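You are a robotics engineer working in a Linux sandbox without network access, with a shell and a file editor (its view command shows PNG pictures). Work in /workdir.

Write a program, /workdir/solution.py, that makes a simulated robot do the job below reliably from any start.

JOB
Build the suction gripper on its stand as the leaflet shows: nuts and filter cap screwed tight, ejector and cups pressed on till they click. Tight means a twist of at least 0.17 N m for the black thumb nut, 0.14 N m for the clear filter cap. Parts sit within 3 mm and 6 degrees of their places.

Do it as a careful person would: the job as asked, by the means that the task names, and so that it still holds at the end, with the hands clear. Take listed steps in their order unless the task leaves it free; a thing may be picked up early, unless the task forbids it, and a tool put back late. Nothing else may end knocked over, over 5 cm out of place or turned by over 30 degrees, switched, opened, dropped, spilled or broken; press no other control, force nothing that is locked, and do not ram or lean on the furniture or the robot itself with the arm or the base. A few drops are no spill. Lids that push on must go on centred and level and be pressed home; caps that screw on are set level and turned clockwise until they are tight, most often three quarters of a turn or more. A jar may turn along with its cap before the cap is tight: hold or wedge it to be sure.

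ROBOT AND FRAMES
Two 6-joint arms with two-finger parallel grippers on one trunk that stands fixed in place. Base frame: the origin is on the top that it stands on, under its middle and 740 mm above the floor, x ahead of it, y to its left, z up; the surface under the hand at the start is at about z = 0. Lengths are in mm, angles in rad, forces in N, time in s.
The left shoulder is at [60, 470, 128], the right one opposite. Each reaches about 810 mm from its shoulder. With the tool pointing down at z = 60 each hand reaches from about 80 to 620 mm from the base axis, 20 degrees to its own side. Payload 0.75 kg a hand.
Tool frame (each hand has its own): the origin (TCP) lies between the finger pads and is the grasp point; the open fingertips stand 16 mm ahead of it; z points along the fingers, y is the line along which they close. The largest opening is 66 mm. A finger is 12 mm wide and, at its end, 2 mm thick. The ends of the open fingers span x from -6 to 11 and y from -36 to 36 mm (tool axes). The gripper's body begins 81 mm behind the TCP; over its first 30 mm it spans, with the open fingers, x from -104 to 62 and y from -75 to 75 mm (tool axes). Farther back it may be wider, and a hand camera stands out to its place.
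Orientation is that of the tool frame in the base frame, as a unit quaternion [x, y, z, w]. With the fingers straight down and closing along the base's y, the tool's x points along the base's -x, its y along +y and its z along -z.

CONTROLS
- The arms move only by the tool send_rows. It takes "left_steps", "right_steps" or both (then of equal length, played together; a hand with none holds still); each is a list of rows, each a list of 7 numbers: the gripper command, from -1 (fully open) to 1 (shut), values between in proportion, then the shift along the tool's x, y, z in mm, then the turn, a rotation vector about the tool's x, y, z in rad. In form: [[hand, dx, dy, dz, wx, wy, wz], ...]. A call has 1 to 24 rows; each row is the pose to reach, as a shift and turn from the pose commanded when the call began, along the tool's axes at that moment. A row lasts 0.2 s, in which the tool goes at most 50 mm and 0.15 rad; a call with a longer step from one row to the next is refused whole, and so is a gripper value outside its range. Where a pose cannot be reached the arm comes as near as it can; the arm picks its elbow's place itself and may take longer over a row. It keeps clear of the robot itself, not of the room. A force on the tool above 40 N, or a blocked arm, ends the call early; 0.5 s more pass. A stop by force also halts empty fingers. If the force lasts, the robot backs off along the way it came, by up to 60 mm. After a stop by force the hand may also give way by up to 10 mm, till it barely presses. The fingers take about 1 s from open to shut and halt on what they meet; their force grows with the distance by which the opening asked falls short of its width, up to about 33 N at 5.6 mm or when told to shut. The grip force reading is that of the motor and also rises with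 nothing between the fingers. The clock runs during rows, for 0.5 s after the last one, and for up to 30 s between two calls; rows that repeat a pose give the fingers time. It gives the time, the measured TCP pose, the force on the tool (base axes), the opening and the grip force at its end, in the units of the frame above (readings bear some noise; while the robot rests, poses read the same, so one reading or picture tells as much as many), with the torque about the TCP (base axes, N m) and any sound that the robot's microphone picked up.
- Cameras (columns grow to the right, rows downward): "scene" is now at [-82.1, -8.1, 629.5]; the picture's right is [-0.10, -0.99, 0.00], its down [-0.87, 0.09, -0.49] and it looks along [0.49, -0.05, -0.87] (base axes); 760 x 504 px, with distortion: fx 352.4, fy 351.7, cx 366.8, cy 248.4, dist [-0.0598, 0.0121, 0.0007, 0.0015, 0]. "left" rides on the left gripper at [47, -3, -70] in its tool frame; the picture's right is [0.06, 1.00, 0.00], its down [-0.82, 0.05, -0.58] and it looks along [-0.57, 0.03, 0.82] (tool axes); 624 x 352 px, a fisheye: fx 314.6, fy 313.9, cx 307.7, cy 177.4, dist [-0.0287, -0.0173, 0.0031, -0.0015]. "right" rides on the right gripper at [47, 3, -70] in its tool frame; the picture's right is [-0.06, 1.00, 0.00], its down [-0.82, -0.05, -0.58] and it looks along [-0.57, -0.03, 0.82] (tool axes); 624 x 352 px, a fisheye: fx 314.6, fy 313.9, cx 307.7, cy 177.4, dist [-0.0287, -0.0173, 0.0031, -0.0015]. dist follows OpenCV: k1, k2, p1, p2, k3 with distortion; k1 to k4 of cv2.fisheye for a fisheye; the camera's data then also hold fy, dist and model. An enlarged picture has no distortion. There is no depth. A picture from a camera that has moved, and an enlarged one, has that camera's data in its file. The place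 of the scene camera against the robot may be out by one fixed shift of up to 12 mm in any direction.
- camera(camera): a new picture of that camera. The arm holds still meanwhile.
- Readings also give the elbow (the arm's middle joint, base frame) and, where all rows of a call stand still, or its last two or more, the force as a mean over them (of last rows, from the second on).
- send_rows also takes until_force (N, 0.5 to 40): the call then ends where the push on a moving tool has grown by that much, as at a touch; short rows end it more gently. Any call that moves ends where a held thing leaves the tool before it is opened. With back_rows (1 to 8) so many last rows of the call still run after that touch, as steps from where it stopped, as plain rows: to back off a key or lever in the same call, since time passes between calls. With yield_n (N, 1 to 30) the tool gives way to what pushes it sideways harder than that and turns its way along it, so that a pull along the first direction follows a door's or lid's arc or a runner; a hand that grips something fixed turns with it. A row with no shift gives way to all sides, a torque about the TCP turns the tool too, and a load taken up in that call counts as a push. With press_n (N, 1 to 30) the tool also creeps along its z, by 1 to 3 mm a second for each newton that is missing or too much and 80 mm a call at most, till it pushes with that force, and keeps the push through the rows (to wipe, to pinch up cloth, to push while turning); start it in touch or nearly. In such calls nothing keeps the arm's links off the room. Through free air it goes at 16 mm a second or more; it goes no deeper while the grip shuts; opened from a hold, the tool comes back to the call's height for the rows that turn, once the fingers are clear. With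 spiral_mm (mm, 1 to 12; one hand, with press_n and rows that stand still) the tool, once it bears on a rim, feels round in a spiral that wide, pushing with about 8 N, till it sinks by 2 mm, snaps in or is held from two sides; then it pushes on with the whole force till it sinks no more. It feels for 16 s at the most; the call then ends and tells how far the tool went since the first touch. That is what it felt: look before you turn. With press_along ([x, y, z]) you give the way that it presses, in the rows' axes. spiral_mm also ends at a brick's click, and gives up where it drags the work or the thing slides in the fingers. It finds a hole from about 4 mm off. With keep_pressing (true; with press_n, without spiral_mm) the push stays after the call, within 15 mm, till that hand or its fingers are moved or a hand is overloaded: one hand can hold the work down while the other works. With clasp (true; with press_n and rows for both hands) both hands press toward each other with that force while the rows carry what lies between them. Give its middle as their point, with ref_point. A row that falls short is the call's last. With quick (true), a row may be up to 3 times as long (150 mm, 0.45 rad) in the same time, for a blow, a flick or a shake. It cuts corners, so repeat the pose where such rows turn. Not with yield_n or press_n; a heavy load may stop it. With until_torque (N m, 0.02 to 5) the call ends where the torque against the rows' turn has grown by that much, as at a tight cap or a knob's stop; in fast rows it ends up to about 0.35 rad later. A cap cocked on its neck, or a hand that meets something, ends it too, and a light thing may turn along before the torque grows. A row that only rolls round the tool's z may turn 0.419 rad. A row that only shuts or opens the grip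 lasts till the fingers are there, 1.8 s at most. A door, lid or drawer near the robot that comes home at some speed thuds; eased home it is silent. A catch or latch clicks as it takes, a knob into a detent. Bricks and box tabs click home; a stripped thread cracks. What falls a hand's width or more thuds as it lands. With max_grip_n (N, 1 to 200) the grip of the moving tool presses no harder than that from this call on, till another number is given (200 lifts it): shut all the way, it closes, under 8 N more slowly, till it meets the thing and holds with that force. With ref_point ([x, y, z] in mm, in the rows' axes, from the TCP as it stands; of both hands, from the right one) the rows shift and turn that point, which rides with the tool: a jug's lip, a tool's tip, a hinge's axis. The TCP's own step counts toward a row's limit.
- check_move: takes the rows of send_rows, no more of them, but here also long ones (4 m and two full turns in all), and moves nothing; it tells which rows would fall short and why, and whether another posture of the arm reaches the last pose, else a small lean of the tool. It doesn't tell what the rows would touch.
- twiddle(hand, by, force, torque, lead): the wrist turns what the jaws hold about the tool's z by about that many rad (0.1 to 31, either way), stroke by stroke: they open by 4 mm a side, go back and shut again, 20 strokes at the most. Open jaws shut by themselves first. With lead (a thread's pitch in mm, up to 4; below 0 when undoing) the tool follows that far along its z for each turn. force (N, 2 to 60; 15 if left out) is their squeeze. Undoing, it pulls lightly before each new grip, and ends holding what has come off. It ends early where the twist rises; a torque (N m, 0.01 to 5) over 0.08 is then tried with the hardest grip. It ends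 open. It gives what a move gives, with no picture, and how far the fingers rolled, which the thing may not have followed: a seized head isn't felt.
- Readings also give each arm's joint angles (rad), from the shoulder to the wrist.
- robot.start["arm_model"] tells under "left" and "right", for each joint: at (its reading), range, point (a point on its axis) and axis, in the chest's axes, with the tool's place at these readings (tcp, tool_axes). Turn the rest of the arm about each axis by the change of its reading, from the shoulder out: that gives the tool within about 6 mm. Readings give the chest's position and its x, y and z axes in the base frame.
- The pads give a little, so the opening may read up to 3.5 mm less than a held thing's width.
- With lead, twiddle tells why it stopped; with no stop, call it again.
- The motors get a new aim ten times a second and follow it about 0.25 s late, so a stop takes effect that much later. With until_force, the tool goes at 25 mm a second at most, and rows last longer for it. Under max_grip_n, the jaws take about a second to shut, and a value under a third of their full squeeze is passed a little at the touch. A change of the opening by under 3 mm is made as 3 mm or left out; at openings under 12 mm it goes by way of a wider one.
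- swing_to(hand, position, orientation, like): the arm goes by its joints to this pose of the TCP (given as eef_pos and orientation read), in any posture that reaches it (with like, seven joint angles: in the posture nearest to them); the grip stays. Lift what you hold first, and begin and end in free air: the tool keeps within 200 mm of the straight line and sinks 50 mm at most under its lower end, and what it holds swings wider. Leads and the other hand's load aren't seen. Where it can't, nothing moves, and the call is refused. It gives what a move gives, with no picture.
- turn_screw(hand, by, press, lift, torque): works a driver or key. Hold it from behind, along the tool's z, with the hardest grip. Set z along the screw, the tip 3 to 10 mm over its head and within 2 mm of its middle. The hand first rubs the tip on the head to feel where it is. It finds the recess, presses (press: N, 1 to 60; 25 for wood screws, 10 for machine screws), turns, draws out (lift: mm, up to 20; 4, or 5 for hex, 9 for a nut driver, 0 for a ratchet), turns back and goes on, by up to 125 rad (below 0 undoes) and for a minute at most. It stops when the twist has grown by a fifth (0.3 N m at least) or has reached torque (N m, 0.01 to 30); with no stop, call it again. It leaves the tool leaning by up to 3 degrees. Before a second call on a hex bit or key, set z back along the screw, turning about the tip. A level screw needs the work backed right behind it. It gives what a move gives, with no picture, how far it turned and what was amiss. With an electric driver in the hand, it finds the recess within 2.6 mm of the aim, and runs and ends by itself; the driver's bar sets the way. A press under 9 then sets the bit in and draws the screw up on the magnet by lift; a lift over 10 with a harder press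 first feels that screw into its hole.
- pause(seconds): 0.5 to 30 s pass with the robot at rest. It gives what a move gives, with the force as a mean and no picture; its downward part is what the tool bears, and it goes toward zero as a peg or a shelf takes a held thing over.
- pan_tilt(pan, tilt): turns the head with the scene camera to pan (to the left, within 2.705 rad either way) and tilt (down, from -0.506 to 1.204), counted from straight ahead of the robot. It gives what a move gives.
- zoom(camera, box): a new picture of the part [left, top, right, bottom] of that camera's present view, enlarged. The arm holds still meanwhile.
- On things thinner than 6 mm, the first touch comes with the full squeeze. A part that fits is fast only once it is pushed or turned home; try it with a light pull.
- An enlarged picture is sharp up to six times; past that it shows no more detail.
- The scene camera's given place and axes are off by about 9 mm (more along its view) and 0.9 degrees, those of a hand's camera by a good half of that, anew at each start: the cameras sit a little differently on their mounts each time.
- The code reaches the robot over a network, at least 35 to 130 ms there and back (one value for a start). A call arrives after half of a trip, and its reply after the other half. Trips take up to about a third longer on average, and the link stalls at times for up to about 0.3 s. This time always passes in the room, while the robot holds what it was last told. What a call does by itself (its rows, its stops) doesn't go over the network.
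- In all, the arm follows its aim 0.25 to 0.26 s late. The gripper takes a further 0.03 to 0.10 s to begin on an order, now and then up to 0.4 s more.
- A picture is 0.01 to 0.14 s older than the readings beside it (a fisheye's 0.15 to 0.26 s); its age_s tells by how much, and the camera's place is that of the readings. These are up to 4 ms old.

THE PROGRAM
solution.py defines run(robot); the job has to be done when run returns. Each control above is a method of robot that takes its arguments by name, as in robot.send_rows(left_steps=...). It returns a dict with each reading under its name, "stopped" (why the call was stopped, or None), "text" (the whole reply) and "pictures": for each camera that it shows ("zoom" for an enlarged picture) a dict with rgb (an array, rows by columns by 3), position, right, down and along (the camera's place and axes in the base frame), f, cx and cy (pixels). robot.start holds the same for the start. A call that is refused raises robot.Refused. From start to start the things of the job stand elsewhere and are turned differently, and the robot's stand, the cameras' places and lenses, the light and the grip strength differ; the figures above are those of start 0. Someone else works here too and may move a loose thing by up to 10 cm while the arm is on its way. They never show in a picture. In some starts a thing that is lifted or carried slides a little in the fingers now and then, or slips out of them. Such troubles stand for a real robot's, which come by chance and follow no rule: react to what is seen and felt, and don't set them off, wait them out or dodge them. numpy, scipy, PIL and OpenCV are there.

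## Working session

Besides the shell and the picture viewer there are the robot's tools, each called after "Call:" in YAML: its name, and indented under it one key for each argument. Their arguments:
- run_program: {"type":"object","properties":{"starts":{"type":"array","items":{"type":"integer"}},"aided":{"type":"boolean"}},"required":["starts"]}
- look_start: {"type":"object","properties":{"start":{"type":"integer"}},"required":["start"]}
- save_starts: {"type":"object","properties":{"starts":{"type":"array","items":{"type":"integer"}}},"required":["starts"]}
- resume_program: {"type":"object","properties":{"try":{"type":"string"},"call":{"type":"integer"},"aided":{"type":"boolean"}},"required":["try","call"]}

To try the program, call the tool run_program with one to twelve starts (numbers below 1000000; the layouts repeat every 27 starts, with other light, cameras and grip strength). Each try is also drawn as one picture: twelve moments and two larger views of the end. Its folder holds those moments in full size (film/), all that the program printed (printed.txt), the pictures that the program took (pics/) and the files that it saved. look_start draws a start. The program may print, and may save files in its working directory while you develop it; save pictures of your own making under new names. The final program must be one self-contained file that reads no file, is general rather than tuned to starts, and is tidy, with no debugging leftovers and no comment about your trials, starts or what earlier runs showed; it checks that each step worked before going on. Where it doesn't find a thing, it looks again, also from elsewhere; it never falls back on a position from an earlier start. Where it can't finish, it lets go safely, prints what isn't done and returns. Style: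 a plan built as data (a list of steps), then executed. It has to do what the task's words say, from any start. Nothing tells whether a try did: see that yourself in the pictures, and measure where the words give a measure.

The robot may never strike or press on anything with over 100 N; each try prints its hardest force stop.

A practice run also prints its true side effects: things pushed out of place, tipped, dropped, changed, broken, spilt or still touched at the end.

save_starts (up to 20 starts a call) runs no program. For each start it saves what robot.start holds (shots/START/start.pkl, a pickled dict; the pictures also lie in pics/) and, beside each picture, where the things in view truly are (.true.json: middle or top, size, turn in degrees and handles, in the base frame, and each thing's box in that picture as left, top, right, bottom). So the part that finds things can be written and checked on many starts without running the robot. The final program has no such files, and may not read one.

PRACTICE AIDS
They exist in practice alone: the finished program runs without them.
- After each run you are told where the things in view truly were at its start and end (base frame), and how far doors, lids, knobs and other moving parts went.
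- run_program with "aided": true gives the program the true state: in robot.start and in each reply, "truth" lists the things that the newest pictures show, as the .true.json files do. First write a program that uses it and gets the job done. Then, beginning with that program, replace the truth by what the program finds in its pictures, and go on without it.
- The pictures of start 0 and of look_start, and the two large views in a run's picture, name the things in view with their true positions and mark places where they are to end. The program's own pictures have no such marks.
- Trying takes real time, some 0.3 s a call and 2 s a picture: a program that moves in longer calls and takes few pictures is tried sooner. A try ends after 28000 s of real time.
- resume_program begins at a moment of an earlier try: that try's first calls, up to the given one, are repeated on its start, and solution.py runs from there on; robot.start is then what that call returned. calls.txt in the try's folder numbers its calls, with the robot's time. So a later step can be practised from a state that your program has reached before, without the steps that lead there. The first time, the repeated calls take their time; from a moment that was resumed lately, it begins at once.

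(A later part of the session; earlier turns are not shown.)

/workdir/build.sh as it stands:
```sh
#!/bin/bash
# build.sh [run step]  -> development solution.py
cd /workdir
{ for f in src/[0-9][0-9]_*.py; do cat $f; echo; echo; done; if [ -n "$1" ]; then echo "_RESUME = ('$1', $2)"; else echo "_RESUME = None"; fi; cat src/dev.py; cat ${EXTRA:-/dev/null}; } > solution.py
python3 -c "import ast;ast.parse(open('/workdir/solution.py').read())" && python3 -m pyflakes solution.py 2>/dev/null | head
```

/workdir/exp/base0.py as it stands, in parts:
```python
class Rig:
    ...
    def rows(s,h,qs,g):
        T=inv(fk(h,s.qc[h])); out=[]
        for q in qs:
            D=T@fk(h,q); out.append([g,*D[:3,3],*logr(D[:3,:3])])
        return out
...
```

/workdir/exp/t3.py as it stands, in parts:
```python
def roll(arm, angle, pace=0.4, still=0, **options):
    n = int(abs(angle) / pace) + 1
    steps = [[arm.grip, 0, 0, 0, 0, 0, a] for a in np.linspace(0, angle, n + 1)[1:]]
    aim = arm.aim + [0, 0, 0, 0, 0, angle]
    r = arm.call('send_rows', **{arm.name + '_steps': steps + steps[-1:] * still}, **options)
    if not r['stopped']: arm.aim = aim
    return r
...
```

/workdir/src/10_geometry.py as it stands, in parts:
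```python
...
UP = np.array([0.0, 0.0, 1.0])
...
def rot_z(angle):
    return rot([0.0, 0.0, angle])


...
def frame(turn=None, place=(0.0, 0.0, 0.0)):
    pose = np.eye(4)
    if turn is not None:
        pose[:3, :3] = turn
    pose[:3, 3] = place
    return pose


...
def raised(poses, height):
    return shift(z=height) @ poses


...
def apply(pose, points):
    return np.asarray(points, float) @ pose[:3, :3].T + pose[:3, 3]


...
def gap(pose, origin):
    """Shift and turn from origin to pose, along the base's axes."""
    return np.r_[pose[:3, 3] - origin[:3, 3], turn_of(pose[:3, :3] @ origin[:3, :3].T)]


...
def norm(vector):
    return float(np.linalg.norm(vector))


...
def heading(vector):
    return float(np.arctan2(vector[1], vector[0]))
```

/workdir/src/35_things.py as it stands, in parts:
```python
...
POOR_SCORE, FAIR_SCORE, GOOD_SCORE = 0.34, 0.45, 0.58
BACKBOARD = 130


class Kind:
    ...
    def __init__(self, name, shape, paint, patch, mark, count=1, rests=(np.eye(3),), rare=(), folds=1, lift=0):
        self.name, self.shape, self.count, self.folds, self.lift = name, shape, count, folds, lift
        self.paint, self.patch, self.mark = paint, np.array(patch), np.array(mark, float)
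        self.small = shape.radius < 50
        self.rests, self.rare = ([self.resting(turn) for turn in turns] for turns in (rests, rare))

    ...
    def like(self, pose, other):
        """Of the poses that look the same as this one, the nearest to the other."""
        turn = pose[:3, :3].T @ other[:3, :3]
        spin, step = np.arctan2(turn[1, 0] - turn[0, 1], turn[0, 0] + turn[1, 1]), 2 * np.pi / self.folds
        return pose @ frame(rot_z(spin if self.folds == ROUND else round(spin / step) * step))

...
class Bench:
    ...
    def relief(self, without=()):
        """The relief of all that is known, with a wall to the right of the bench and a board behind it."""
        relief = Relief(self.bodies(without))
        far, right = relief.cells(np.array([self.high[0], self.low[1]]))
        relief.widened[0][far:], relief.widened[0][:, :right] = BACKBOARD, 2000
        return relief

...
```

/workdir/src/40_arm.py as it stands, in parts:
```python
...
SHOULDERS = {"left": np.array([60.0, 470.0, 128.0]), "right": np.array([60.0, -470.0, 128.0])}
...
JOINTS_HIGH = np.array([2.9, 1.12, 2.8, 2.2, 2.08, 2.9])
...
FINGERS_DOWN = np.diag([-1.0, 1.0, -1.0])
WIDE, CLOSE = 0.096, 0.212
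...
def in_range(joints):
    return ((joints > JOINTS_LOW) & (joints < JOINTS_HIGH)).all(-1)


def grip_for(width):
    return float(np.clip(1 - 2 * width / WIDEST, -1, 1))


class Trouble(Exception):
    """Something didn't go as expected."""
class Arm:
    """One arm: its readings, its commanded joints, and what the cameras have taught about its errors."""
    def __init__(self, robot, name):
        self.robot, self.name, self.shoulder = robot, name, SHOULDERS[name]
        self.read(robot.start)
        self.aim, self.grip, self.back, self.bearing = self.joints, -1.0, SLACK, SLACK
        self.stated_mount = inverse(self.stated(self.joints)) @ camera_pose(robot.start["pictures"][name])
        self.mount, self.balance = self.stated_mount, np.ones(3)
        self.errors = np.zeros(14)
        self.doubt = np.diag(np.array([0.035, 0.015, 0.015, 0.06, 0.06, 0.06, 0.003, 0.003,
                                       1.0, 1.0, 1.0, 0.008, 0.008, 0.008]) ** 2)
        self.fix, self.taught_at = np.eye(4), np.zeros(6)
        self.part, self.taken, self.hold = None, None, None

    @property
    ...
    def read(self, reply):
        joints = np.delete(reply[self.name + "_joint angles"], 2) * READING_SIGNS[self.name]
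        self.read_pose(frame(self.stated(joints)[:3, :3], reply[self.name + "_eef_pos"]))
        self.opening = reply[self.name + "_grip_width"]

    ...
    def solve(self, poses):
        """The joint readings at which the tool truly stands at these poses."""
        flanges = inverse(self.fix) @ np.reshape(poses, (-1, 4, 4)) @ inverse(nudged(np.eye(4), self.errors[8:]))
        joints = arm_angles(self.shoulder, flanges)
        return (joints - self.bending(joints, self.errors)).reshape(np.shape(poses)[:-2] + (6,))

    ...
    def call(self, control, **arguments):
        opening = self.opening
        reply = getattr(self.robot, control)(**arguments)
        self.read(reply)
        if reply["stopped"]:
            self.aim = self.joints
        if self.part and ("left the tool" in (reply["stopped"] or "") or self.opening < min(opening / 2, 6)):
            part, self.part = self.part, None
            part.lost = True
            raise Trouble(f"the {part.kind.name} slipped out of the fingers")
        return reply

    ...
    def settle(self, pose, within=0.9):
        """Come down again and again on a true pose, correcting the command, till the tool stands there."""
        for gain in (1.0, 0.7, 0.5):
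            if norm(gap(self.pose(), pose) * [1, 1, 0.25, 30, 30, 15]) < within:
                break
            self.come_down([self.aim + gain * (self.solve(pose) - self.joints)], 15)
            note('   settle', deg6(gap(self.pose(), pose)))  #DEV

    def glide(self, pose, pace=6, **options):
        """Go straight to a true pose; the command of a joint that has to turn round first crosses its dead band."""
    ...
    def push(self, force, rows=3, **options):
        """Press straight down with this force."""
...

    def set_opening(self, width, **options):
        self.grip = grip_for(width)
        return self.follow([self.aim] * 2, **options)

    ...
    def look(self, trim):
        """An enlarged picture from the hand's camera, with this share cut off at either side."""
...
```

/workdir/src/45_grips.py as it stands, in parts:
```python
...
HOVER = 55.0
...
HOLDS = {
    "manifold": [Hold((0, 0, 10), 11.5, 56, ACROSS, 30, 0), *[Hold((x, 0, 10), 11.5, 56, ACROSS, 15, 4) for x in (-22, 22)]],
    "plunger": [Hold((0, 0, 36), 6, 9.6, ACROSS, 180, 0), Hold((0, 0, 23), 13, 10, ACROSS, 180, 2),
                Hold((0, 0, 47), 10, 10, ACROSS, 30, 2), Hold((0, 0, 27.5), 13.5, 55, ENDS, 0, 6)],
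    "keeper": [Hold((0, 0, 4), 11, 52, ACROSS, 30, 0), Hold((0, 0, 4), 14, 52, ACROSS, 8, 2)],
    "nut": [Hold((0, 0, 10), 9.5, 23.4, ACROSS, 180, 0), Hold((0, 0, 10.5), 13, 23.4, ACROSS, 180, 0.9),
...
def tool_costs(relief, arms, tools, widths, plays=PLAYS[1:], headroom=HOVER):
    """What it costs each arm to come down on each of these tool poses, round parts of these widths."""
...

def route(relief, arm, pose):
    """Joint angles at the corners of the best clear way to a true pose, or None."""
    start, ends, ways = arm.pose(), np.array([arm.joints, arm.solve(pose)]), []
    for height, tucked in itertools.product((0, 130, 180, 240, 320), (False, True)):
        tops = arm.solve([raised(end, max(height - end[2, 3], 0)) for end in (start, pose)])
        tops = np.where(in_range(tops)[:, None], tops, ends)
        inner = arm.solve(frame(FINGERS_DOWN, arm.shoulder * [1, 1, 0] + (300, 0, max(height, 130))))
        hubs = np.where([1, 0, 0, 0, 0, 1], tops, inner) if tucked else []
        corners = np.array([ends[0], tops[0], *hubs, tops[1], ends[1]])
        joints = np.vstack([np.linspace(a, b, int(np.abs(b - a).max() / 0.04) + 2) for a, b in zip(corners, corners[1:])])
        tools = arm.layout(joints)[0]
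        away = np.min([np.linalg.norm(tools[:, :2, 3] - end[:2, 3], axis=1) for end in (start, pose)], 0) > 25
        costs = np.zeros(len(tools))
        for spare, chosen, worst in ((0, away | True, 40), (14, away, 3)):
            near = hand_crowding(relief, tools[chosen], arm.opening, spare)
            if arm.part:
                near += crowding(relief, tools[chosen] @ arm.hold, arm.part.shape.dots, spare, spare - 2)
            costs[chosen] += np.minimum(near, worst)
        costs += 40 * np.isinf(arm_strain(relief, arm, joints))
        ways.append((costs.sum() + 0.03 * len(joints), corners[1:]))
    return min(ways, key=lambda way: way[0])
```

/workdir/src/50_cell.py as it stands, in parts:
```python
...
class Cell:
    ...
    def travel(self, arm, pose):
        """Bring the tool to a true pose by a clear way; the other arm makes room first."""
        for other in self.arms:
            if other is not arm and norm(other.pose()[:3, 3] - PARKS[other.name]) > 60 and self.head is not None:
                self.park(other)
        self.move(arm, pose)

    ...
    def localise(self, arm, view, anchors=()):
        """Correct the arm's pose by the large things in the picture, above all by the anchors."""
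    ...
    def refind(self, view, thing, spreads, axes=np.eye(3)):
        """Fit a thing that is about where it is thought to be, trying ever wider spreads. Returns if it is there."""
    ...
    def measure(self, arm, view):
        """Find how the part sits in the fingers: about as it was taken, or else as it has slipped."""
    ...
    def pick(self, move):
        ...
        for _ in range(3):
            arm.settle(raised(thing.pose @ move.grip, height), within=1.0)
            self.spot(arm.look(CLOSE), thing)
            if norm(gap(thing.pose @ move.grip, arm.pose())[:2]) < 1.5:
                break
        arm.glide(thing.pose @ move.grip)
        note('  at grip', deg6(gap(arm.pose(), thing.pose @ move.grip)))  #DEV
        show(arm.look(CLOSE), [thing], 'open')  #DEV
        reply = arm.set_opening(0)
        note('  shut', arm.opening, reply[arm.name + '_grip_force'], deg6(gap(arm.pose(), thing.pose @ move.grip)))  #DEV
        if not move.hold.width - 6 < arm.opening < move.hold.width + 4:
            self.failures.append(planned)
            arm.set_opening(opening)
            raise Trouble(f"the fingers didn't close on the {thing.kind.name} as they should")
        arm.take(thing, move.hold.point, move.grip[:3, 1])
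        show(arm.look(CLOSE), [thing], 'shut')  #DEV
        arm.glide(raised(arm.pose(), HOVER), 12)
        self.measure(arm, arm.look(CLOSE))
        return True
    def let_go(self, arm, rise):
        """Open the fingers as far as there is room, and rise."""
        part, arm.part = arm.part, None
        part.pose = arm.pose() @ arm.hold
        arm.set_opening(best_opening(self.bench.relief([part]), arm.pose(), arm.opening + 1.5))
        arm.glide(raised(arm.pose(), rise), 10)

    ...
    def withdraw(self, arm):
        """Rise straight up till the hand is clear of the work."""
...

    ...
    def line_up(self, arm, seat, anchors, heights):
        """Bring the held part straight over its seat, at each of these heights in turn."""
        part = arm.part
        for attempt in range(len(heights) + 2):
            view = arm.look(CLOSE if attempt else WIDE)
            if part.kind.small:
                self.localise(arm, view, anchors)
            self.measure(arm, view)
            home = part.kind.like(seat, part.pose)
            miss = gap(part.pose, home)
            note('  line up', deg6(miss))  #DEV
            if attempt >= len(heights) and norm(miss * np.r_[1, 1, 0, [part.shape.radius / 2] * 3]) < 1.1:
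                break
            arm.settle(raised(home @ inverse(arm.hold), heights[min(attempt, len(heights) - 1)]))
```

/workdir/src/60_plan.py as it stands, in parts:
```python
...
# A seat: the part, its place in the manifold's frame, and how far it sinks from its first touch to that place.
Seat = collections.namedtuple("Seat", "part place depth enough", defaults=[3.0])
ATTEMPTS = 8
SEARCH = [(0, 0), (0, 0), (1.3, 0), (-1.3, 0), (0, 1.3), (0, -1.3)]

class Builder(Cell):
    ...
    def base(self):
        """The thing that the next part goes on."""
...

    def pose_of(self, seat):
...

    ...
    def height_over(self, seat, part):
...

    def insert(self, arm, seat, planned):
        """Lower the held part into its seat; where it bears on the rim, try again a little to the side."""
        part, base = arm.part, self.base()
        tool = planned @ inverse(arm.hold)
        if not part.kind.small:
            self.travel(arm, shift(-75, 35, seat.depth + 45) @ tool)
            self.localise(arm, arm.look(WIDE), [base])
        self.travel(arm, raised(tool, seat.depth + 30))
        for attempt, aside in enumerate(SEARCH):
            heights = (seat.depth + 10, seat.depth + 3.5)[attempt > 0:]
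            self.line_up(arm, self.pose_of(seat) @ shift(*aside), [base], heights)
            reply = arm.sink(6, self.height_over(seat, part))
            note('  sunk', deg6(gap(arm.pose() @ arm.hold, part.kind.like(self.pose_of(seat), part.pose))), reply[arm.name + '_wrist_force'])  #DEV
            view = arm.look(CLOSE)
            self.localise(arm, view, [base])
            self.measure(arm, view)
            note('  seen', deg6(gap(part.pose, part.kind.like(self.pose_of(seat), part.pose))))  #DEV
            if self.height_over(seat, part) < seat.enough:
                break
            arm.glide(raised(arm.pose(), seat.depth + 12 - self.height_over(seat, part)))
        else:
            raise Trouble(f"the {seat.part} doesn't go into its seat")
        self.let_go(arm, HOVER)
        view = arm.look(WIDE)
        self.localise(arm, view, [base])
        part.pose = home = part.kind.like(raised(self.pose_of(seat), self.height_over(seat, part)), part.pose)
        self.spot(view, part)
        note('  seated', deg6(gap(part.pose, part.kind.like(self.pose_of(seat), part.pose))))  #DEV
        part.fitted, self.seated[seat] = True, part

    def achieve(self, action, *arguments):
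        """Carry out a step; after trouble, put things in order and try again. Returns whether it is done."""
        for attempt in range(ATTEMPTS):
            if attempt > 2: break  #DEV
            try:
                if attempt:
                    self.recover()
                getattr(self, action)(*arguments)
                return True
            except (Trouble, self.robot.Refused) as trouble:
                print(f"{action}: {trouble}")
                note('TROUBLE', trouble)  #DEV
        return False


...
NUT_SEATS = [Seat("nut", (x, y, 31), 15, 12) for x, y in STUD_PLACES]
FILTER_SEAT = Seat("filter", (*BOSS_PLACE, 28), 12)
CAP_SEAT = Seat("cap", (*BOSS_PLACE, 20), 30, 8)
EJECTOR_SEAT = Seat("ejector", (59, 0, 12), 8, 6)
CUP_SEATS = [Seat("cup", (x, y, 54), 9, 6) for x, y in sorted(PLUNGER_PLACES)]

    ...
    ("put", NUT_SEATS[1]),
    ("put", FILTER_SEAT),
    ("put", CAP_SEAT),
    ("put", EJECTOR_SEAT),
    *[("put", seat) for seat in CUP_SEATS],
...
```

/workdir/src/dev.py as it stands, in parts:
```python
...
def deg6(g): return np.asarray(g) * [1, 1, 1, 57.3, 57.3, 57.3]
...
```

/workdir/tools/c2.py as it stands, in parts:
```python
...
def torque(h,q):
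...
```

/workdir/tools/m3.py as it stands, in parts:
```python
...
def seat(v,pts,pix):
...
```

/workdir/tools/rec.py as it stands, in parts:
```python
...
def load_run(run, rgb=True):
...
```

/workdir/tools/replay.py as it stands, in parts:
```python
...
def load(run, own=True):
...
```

```bash
cd /workdir && python3 - <<'EOF'
import pickle,glob,json
import numpy as np
for r in ['016_start3','017_start3','018_start3','019_start3']:
    f=open('runs/%s/rec.pkl'%r,'rb'); s=pickle.load(f)
    try:
        while True:
            n,name,kw,d=pickle.load(f)
            if 'heard' in d['text']: print(n,{k:v for k,v in d.items() if not k.startswith(('left','right','chest','text'))}); break
    except EOFError: pass
t=json.load(open('shots/0/pics/000_scene.true.json')); print([x['name'] for x in t])
for r in sorted(glob.glob('runs/013_start*'))+glob.glob('runs/020*'):
    try:
        f=open(r+'/states.pkl','rb'); S=[]
        try:
            while True: S.append(pickle.load(f))
        except EOFError: pass
        print(r,[(n,p[:2,3].round(),round(np.degrees(np.arctan2(p[1,0],p[0,0])))) for n,p,*_ in S[-1]['things'] if n=='stand'])
    except Exception as e: print(r,e)
EOF
cat tools/lib.py | head -60; cat tools/replay.py; cat tools/p1.py
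```

```text
140 {'stopped': 'stopped in row 15 (right hand): the held thing left the tool; the commanded pose is now the measured one', 'time': 217.2, 'head pan, tilt': [0.0, 1.152], 'heard': 'thud', 'stopped in row 15 (right hand)': 'the held thing left the tool; the commanded pose is now the measured one', 'pictures': {}}
import glob, pickle, sys, os, time
_upto=os.environ.get('UPTO','99')
for _f in sorted(glob.glob('/workdir/src/[0-9][0-9]_*.py')):
    if os.path.basename(_f)[:2]<=_upto: exec(compile(open(_f).read(),_f,'exec'))
np.set_printoptions(linewidth=200,suppress=True,precision=2)
def load_pics(run):
    L=pickle.load(open(f'/workdir/runs/{run}/log.pkl','rb'))
    out={}
    for e in L:
        if e['tag']=='pic':
            e['path']=f'/workdir/runs/{run}/'+e['file']; out[int(e['file'][1:4])]=e
    return out
def campose(m):
    return frame(Rotation.from_matrix(np.c_[m['right'],m['down'],m['along']]).as_matrix(),m['position'])
def mkview(e,**kw):
    p=dict(e['meta']); p['rgb']=cv2.imread(e['path'])[:,:,::-1]
    v=View(p,campose(p),**kw); v.e=e; return v
def overlay(view,bodies,others=(),k=1,gain=1.0):
    im=np.clip(view.rgb[:,:,::-1]*gain,0,255).astype(np.uint8).copy()
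    if k!=1: im=cv2.resize(im,None,fx=k,fy=k,interpolation=cv2.INTER_CUBIC)
    for b in bodies:
        P,uv,n,pt=view.edges(b,(*bodies,*others))
        if not len(P): continue
        pl,st=view.steps_across(uv,n,3); ok=((np.abs(pl)<1.2)&(st>0)).any(1)
        for u,o in zip(uv,ok): cv2.circle(im,tuple((((u+0.5)*k-0.5)*16).astype(int)),20,(0,255,0) if o else (255,0,255),-1,cv2.LINE_AA,4)
    return im
def montage(ims,cols,path='/tmp/a.png',w=None):
    if w: ims=[cv2.resize(i,(w,int(i.shape[0]*w/i.shape[1])),interpolation=cv2.INTER_AREA) for i in ims]
    h=max(i.shape[0] for i in ims); w=max(i.shape[1] for i in ims)
    M=np.zeros((h*((len(ims)+cols-1)//cols),w*cols,3),np.uint8)
    for k,i in enumerate(ims): M[h*(k//cols):h*(k//cols)+i.shape[0],w*(k%cols):w*(k%cols)+i.shape[1]]=i
    cv2.imwrite(path,M)
# replays a run's recorded replies through that run's own solution.py (or the present one), in /tmp/rp
import sys, os, pickle, glob, cv2, numpy as np, types
sys.path.insert(0,'/workdir/tools')
from rec import load_run, truth
class End(BaseException): pass
class Fake:
    class Refused(Exception): pass
    def __init__(s, run, upto=10**9):
        s.start, s.calls = load_run(run, False); s.k=0; s.upto=upto
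    def __getattr__(s, name):
        def call(**kw):
            if s.k>=len(s.calls) or s.calls[s.k][0]>s.upto: raise End()
            n, nm, k0, r = s.calls[s.k]; s.k+=1
            if nm!=name: print('diverged at',n,nm,name); raise End()
            r=dict(r); r['pictures']={c:dict(p,rgb=cv2.imread(p['file'])[:,:,::-1]) for c,p in r['pictures'].items()}
            return r
        return call
def load(run, own=True):
    os.makedirs('/tmp/rp',exist_ok=True); os.chdir('/tmp/rp'); os.system('rm -rf /tmp/rp/*')
    m=types.ModuleType('sol'); f=f'/workdir/runs/{run}/solution.py' if own else '/workdir/solution.py'
    sys.modules['sol']=m
    exec(compile(open(f).read(),f,'exec'),m.__dict__); m.show0=m.show; m.show=lambda *a:None
    return m
def play(m, run, upto=10**9):
    try: m.run(Fake(run,upto))
    except End: pass
# offline planner test on the surveyed layouts
exec(open('/workdir/tools/lib.py').read()); exec(open('/workdir/tools/rec.py').read())
def note(*a): pass
class Fake:
    def __init__(s,start): s.start=start
St=collections.namedtuple('St','pose depth')
SEATS=[('manifold',(0,0,0),15)]+[('plunger',(*p,8),12) for p in PLUNGER_PLACES]+[('keeper',(-43,0,23),40)]+[('nut',(*p,31),15) for p in STUD_PLACES]+[('filter',(*BOSS_PLACE,28),12),('cap',(*BOSS_PLACE,20),30),('ejector',(59,0,12),8)]+[('cup',(*p,54),9) for p in sorted(PLUNGER_PLACES)]
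tl=lambda T:np.degrees(np.arccos(np.clip(-T[2,2],-1,1)))
def desc(B,m,depth):
    a=m.arm; a.joints=a.solve(frame(FINGERS_DOWN,(380,430 if a.name=='left' else -400,250))); a.opening=best_opening(B.relief([m.thing]),m.thing.pose@m.grip,m.width)
    c1=route(B.relief(),a,raised(m.thing.pose@m.grip,HOVER))[0]; a.joints=a.solve(raised(m.thing.pose@m.grip,HOVER)); a.part,a.hold=m.thing,inverse(m.grip); a.opening=m.width
    c2=route(B.relief([m.thing]),a,raised(m.destination@m.grip,depth+25))[0]; a.part=None
    return ' %s%.1f(%d>%d w%d)'%(a.name[0].upper(),m.cost,tl(m.thing.pose@m.grip),tl(m.destination@m.grip),m.width)+('[%.0f,%.0f]'%(c1,c2) if max(c1,c2)>6 else '')
for s in map(int,sys.argv[1:]):
    st,C=load_run(f'013_start{s}',False); arms=[Arm(Fake(st),h) for h in SHOULDERS]
    p=pickle.load(open(f'/tmp/mos{s}.pkl','rb')); pose,T,o=pickle.load(open(f'/tmp/sv{s}.pkl','rb'))
    B=Bench(); v=View(p,pose); B.trace(View(p,pose,v.white_balance())); B.things=[Thing(KINDS[n],q) for n,q in T]
    base=raised(B.named('stand')[0].pose,28); t0=time.process_time(); out=[]
    for t in B.things:
        loc=np.abs(apply(inverse(base),t.skin))
        if t.kind.small and ((loc[:,0]<135)&(loc[:,1]<60)).any():
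            n,pl,d=[x for x in SEATS if x[0]==t.kind.name][0]
            m=first_move(B,arms,t,base@shift(*pl),d,[],False,True); out.append('clear '+t.kind.name+desc(B,m,0)+str(m.destination[:3,3].round())); t.pose=m.destination
    for name,place,depth in SEATS:
        seat=St(base@shift(*place),depth); txt=name[:4]+':'
        for k in range(4):
            m=best_move(B,arms,B.loose(name),seat.pose,depth,[]); d=desc(B,m,depth)
            if m.cost>1.5: txt+=d
            if not np.isfinite(m.cost): txt+=' NONE'+str(m.thing.middle.round()); m.thing.pose=seat.pose; m.thing.fitted=True; break
            m.thing.pose=m.destination
            if m.final: m.thing.fitted=True; break
        if len(txt)>5: out.append(txt)
    print(s,' | '.join(out),'%.1fs'%(time.process_time()-t0))Traceback (most recent call last):
  File "<stdin>", line 10, in <module>
TypeError: string indices must be integers, not 'str'
```

```bash
cd /workdir && cat > /tmp/s1.py <<'EOF'
exec(open('/workdir/tools/lib.py').read()); exec(open('/workdir/tools/rec.py').read())
def note(*a): pass
class Fake:
    def __init__(s,start): s.start=start
for s in range(14):
    try:
        st,C=load_run(f'013_start{s}',False); arms=[Arm(Fake(st),h) for h in SHOULDERS]
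        pose,T,o=pickle.load(open(f'/tmp/sv{s}.pkl','rb'))
    except Exception as e: print(s,e); continue
    P=[q for n,q in T if n=='stand'][0]
    out=[]
    for pl in [(-104,0,80),(18,0,80),(101,0,80),(59,0,80),(-68,16,110),(-68,-16,110)]:
        tool=frame(FINGERS_DOWN,apply(P,pl))
        out.append(' '.join('%s%3.0f%s'%(a.name[0],np.degrees(a.solve(tool)[2]),'' if in_range(a.solve(tool)*[1,1,1,1,1,0]) else 'X') for a in arms))
    print(s,P[:2,3].round(),round(np.degrees(heading(P[:,0]))),' | '.join(out))
EOF
python3 /tmp/s1.py; cat tools/rec.py
```

```text
0 [295.  31.] -90 l 99 r 11X | l 67 r 57 | l 11X r 84 | l 50 r 72 | l 85 r 11X | l 90 r 11X
1 [294.  29.] -90 l 99 r 11X | l 66 r 58 | l 11X r 85 | l 49 r 73 | l 85 r 11X | l 90 r 11X
2 [295.  30.] -90 l 99 r 11X | l 67 r 57 | l 11X r 84 | l 50 r 72 | l 85 r 11X | l 90 r 11X
3 [244. -21.] -90 l 94 r 24 | l 55 r 82 | l 11X r103 | l 28 r 93 | l 79 r 43 | l 83 r 49
4 [194.  31.] -90 l111 r 11X | l 80 r 72 | l 47 r 96 | l 66 r 84 | l 98 r 11X | l101 r 11X
5 [294. -21.] -90 l 87 r 11X | l 45 r 75 | l 11X r 96 | l 11X r 87 | l 71 r 24 | l 77 r 38
6 [295.  31.] -90 l 99 r 11X | l 67 r 57 | l 11X r 84 | l 50 r 72 | l 85 r 11X | l 90 r 11X
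7 [Errno 2] No such file or directory: '/workdir/runs/013_start7/rec.pkl'
8 [294.  29.] -90 l 99 r 11X | l 66 r 58 | l 11X r 85 | l 49 r 73 | l 85 r 11X | l 90 r 11X
9 [245.  30.] -90 l105 r 11X | l 74 r 66 | l 37 r 91 | l 59 r 79 | l 92 r 11X | l 96 r 11X
10 [Errno 2] No such file or directory: '/workdir/runs/013_start10/rec.pkl'
11 [294.  29.] -90 l 99 r 11X | l 66 r 58 | l 11X r 85 | l 49 r 73 | l 85 r 11X | l 90 r 11X
12 [295.  30.] -90 l 99 r 11X | l 67 r 57 | l 11X r 84 | l 50 r 72 | l 85 r 11X | l 90 r 11X
13 [294.  30.] -90 l 99 r 11X | l 67 r 57 | l 11X r 84 | l 50 r 72 | l 85 r 11X | l 90 r 11X
# loads a run's records, with pictures
import pickle, glob, json, os, cv2, numpy as np
def load_run(run, rgb=True):
    d=f'/workdir/runs/{run}'; f=open(d+'/rec.pkl','rb'); start=pickle.load(f); calls=[]
    while True:
        try: calls.append(pickle.load(f))
        except Exception: break
    files=sorted(x for x in glob.glob(d+'/pics/*.png') if not os.path.basename(x).startswith('000'))
    k=0
    for n,name,kw,r in calls:
        for key,p in r['pictures'].items():
            if k<len(files):
                p['file']=files[k]
                if rgb: p['rgb']=cv2.imread(files[k])[:,:,::-1]
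            k+=1
    return start,calls
def truth(s):
    t=[]
    for c in ('scene','left','right'): t+=json.load(open(f'/workdir/shots/{s%27}/pics/000_{c}.true.json'))['things']
    return list({(x['name'],tuple(x['centre'])):x for x in t}.values())
```

```bash
cd /workdir && python3 - <<'EOF'
import re
def sub(f,a,b,n=1):
    s=open(f).read(); assert a in s,(f,a); open(f,'w').write(s.replace(a,b,n))
A='src/40_arm.py'
sub(A,'''        self.part, self.taken, self.hold = None, None, None
''','''        self.part, self.taken, self.hold, self.clicked = None, None, None, False
''')
sub(A,'''        self.read(reply)
        if reply["stopped"]:
            self.aim = self.joints
''','''        self.read(reply)
        self.clicked |= "click" in reply.get("heard", "")
        if reply["stopped"]:
            self.aim = self.joints
''')
sub(A,'''    def set_opening(self''','''    def roll(self, angle, pace=0.4, rest=0, **options):
        """Turn the last joint alone, by so many rad a row, and stand still for so many rows."""
        marks = [*np.linspace(0, angle, int(abs(angle) / pace) + 2)[1:], *[angle] * rest]
        self.aim = self.aim + np.eye(6)[5] * angle
        steps = [[self.grip, 0, 0, 0, 0, 0, float(mark)] for mark in marks]
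        return self.call("send_rows", **{self.name + "_steps": steps}, **options)

    def set_opening(self''')
T='src/35_things.py'
sub(T,'''        self.small = shape.radius < 50
''','''        self.small, self.squeeze = shape.radius < 50, SOFT_GRIP if name == "cup" else FULL_GRIP
''')
sub(T,'''BACKBOARD = 130
''','''BACKBOARD = 130
SOFT_GRIP, FULL_GRIP = 10, 200
''')
C='src/50_cell.py'
sub(C,'reply = arm.set_opening(0)','reply = arm.set_opening(0, max_grip_n=thing.kind.squeeze)')
sub(C,'''move.hold.width - 6 < arm.opening''','''move.hold.width - 8 < arm.opening''')
sub(C,'''            if part.kind.small:
                self.localise(arm, view, anchors)
''','''            self.localise(arm, view, anchors)
''')
P='src/60_plan.py'
sub(P,'''"part place depth enough", defaults=[3.0])''','''"part place depth enough clicks", defaults=[3.0, False])''')
sub(P,'''        self.let_go(arm, HOVER)
        view = arm.look(WIDE)
''','''        arm.clicked = False  #DEV
        for force in (10, 15, 20, 25, 30) * seat.clicks:
            if not arm.clicked:
                height = arm.pose()[2, 3]  #DEV
                reply = arm.push(force, 8)
                view = arm.look(CLOSE); self.localise(arm, view, [base]); self.measure(arm, view)  #DEV
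                note('  pressed', force, height - arm.pose()[2, 3], reply[arm.name + '_wrist_force'], deg6(gap(part.pose, part.kind.like(self.pose_of(seat), part.pose))))  #DEV
        self.let_go(arm, HOVER)
        view = arm.look(WIDE)
''')
sub(P,'''    def achieve(self''','''    def tighten(self, seat, torque):
        """Screw a part down, stroke by stroke, till the wrist bears a good deal more than this torque."""
        part, hold = self.seated[seat], HOLDS[seat.part][0]
        grasp = frame(FINGERS_DOWN, np.add(hold.point, UP * (hold.depth + 2)))
        arm, first, last = best_stroke(self.bench.relief([part]), self.arms, self.pose_of(seat) @ grasp, hold.width)
        for stroke in range(STROKES):
            part.pose = raised(self.pose_of(seat), self.height_over(seat, part))
            self.close_round(arm, part, rolled(arm, part.pose @ grasp, first), hold.width, afar=not stroke)
            reply = arm.roll(last - arm.aim[5], 0.3, until_torque=0.1)
            twists = [0.0]
            while reply["stopped"] and len(twists) < 16 and np.mean(twists[-2:]) < torque + 0.08 and arm.aim[5] < JOINTS_HIGH[5]:
                twists.append(arm.roll(0.05, rest=3)[arm.name + "_torque"][2])
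            note('  stroke', stroke, arm.joints[5], np.array(twists) * 100)  #DEV
            arm.set_opening(hold.width + 9)
            view = arm.look(CLOSE)
            self.localise(arm, view, [self.base()])
            self.refind(view, part, [(1, 1, 3, 1, 1, 1)])
            note('  height', self.height_over(seat, part))  #DEV
            if np.mean(sorted(twists)[-3:]) > torque + 0.03:
                return self.withdraw(arm)
            arm.roll(first - arm.aim[5])
        raise Trouble(f"the {seat.part} doesn't get tight")

    def close_round(self, arm, part, tool, width, afar):
        """Shut the fingers on a part that is fixed in place, from this tool pose."""
        arm.grip = grip_for(width + 9)
        if afar:
            self.travel(arm, raised(tool, 45))
        self.localise(arm, arm.look(WIDE if afar else CLOSE), [self.base()])
        note('  off', deg6(gap(arm.pose(), tool)))  #DEV
        if norm(gap(arm.pose(), tool) * [1, 1, 0.8, 40, 40, 0]) > 3.5:
            for height in (22, 12):
                arm.settle(raised(tool, height))
                self.localise(arm, arm.look(CLOSE), [self.base()])
            arm.glide(tool, 4)
        arm.set_opening(0, max_grip_n=FULL_GRIP)
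        if abs(arm.opening - width + 1) > 2.5:
            arm.set_opening(width + 9)
            raise Trouble(f"the fingers didn't close on the {part.kind.name} as they should")

    def achieve(self''')
sub(P,'''ATTEMPTS = 8
''','''ATTEMPTS, STROKES = 8, 14
''')
sub(P,'''    ("put", FILTER_SEAT),
    ("put", CAP_SEAT),
''','''    ("tighten", NUT_SEATS[0], 0.17),
    ("tighten", NUT_SEATS[1], 0.17),
    ("put", FILTER_SEAT),
    ("put", CAP_SEAT),
    ("tighten", CAP_SEAT, 0.14),
''')
sub(P,'(59, 0, 12), 8, 6)','(59, 0, 12), 8, 6, True)')
sub(P,'(x, y, 54), 9, 6)','(x, y, 54), 9, 7, True)')
G='src/45_grips.py'
sub(G,'''def route(''','''def rolled(arm, tool, angle):
    """The tool pose turned about its z, so that the arm's last joint stands at this angle."""
    return tool @ frame(rot_z(angle - arm.solve(tool)[5]))


def best_stroke(relief, arms, tool, width):
    """The arm that can turn its hand farthest at this pose, and the first and last angle of its last joint."""
    angles, strokes = np.linspace(-2.5, 2.5, 26), []
    for arm in arms:
        tools = np.array([rolled(arm, tool, angle) for angle in angles])
        costs = tool_costs(relief, [arm], tools, np.full(len(tools), width))[0]
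        strokes += [(angles[b] - angles[a] - costs[a:b + 1].mean(), arm, angles[a], angles[b])
                    for a, b in itertools.combinations(range(len(angles)), 2)]
    worth, *stroke = max(strokes, key=lambda entry: entry[0])
    if np.isinf(worth):
        raise Trouble("there is no room to turn the hand")
    return stroke


def route(''')
EOF
./build.sh 020_start5 10
```

```text
(no output)
```

Call:
resume_program:
  try: "020_start5"
  call: 395

```text
start 5: the program ran to its end; ended at 1567 s after 523 calls; force stops 0; side effects: gr ejector is still touched; picture: runs/025_start5/film.png
truly, at the start (base frame, mm): blue manifold middle [216.0, 270.0, 23.0], turned 48.0 degrees; keeper plate middle [400.0, 215.0, 16.0], turned -104.0 degrees; white filter middle [446.0, -490.0, 11.0], turned -97.0 degrees; brass plunger middle [358.0, -32.0, 28.0], turned 131.0 degrees; brass plunger middle [556.0, -266.0, 28.0], turned -21.0 degrees; brass plunger middle [310.0, -539.0, 28.0], turned 97.0 degrees; brass plunger middle [119.0, 12.0, 28.0], turned 123.0 degrees; black thumb nut middle [358.0, -100.0, 8.0], turned 97.0 degrees; black thumb nut middle [265.0, -38.0, 20.0], turned 93.0 degrees; clear filter cap middle [205.0, -436.0, 18.0], turned 4.0 degrees; vacuum ejector middle [452.0, -397.0, 28.0], turned -6.0 degrees; red suction cup middle [147.0, -270.0, 10.0], turned 26.0 degrees; red suction cup middle [318.0, -436.0, 10.0], turned 108.0 degrees; red suction cup middle [369.0, -248.0, 24.0], turned 85.0 degrees; red suction cup middle [405.0, -138.0, 10.0], turned 91.0 degrees; plunger holder middle [260.0, -310.0, 9.0], turned -90.0 degrees
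truly, at the end (base frame, mm): blue manifold middle [295.0, -22.0, 51.0], turned -90.0 degrees; keeper plate middle [295.0, 21.0, 55.0], turned 90.0 degrees; white filter middle [295.0, -122.0, 69.0], turned 139.0 degrees; brass plunger middle [279.0, 47.0, 64.0], turned 145.0 degrees; brass plunger middle [311.0, -4.0, 64.0], turned -9.0 degrees; brass plunger middle [279.0, -4.0, 64.0], turned -147.0 degrees; brass plunger middle [311.0, 47.0, 64.0], turned 138.0 degrees; black thumb nut middle [295.0, -40.0, 67.0], turned -110.0 degrees; black thumb nut middle [295.0, 82.0, 67.0], turned 127.0 degrees; clear filter cap middle [295.0, -123.0, 66.0], turned 107.0 degrees; vacuum ejector middle [294.0, -81.0, 86.0], turned -90.0 degrees; red suction cup middle [147.0, -270.0, 10.0], turned 26.0 degrees; red suction cup middle [318.0, -436.0, 10.0], turned 108.0 degrees; red suction cup middle [369.0, -248.0, 24.0], turned 85.0 degrees; red suction cup middle [405.0, -138.0, 10.0], turned 91.0 degrees; plunger holder middle [260.0, -310.0, 9.0], turned -90.0 degrees
put: the ejector doesn't go into its seat
put: the ejector doesn't go into its seat
put: the ejector doesn't go into its seat
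```

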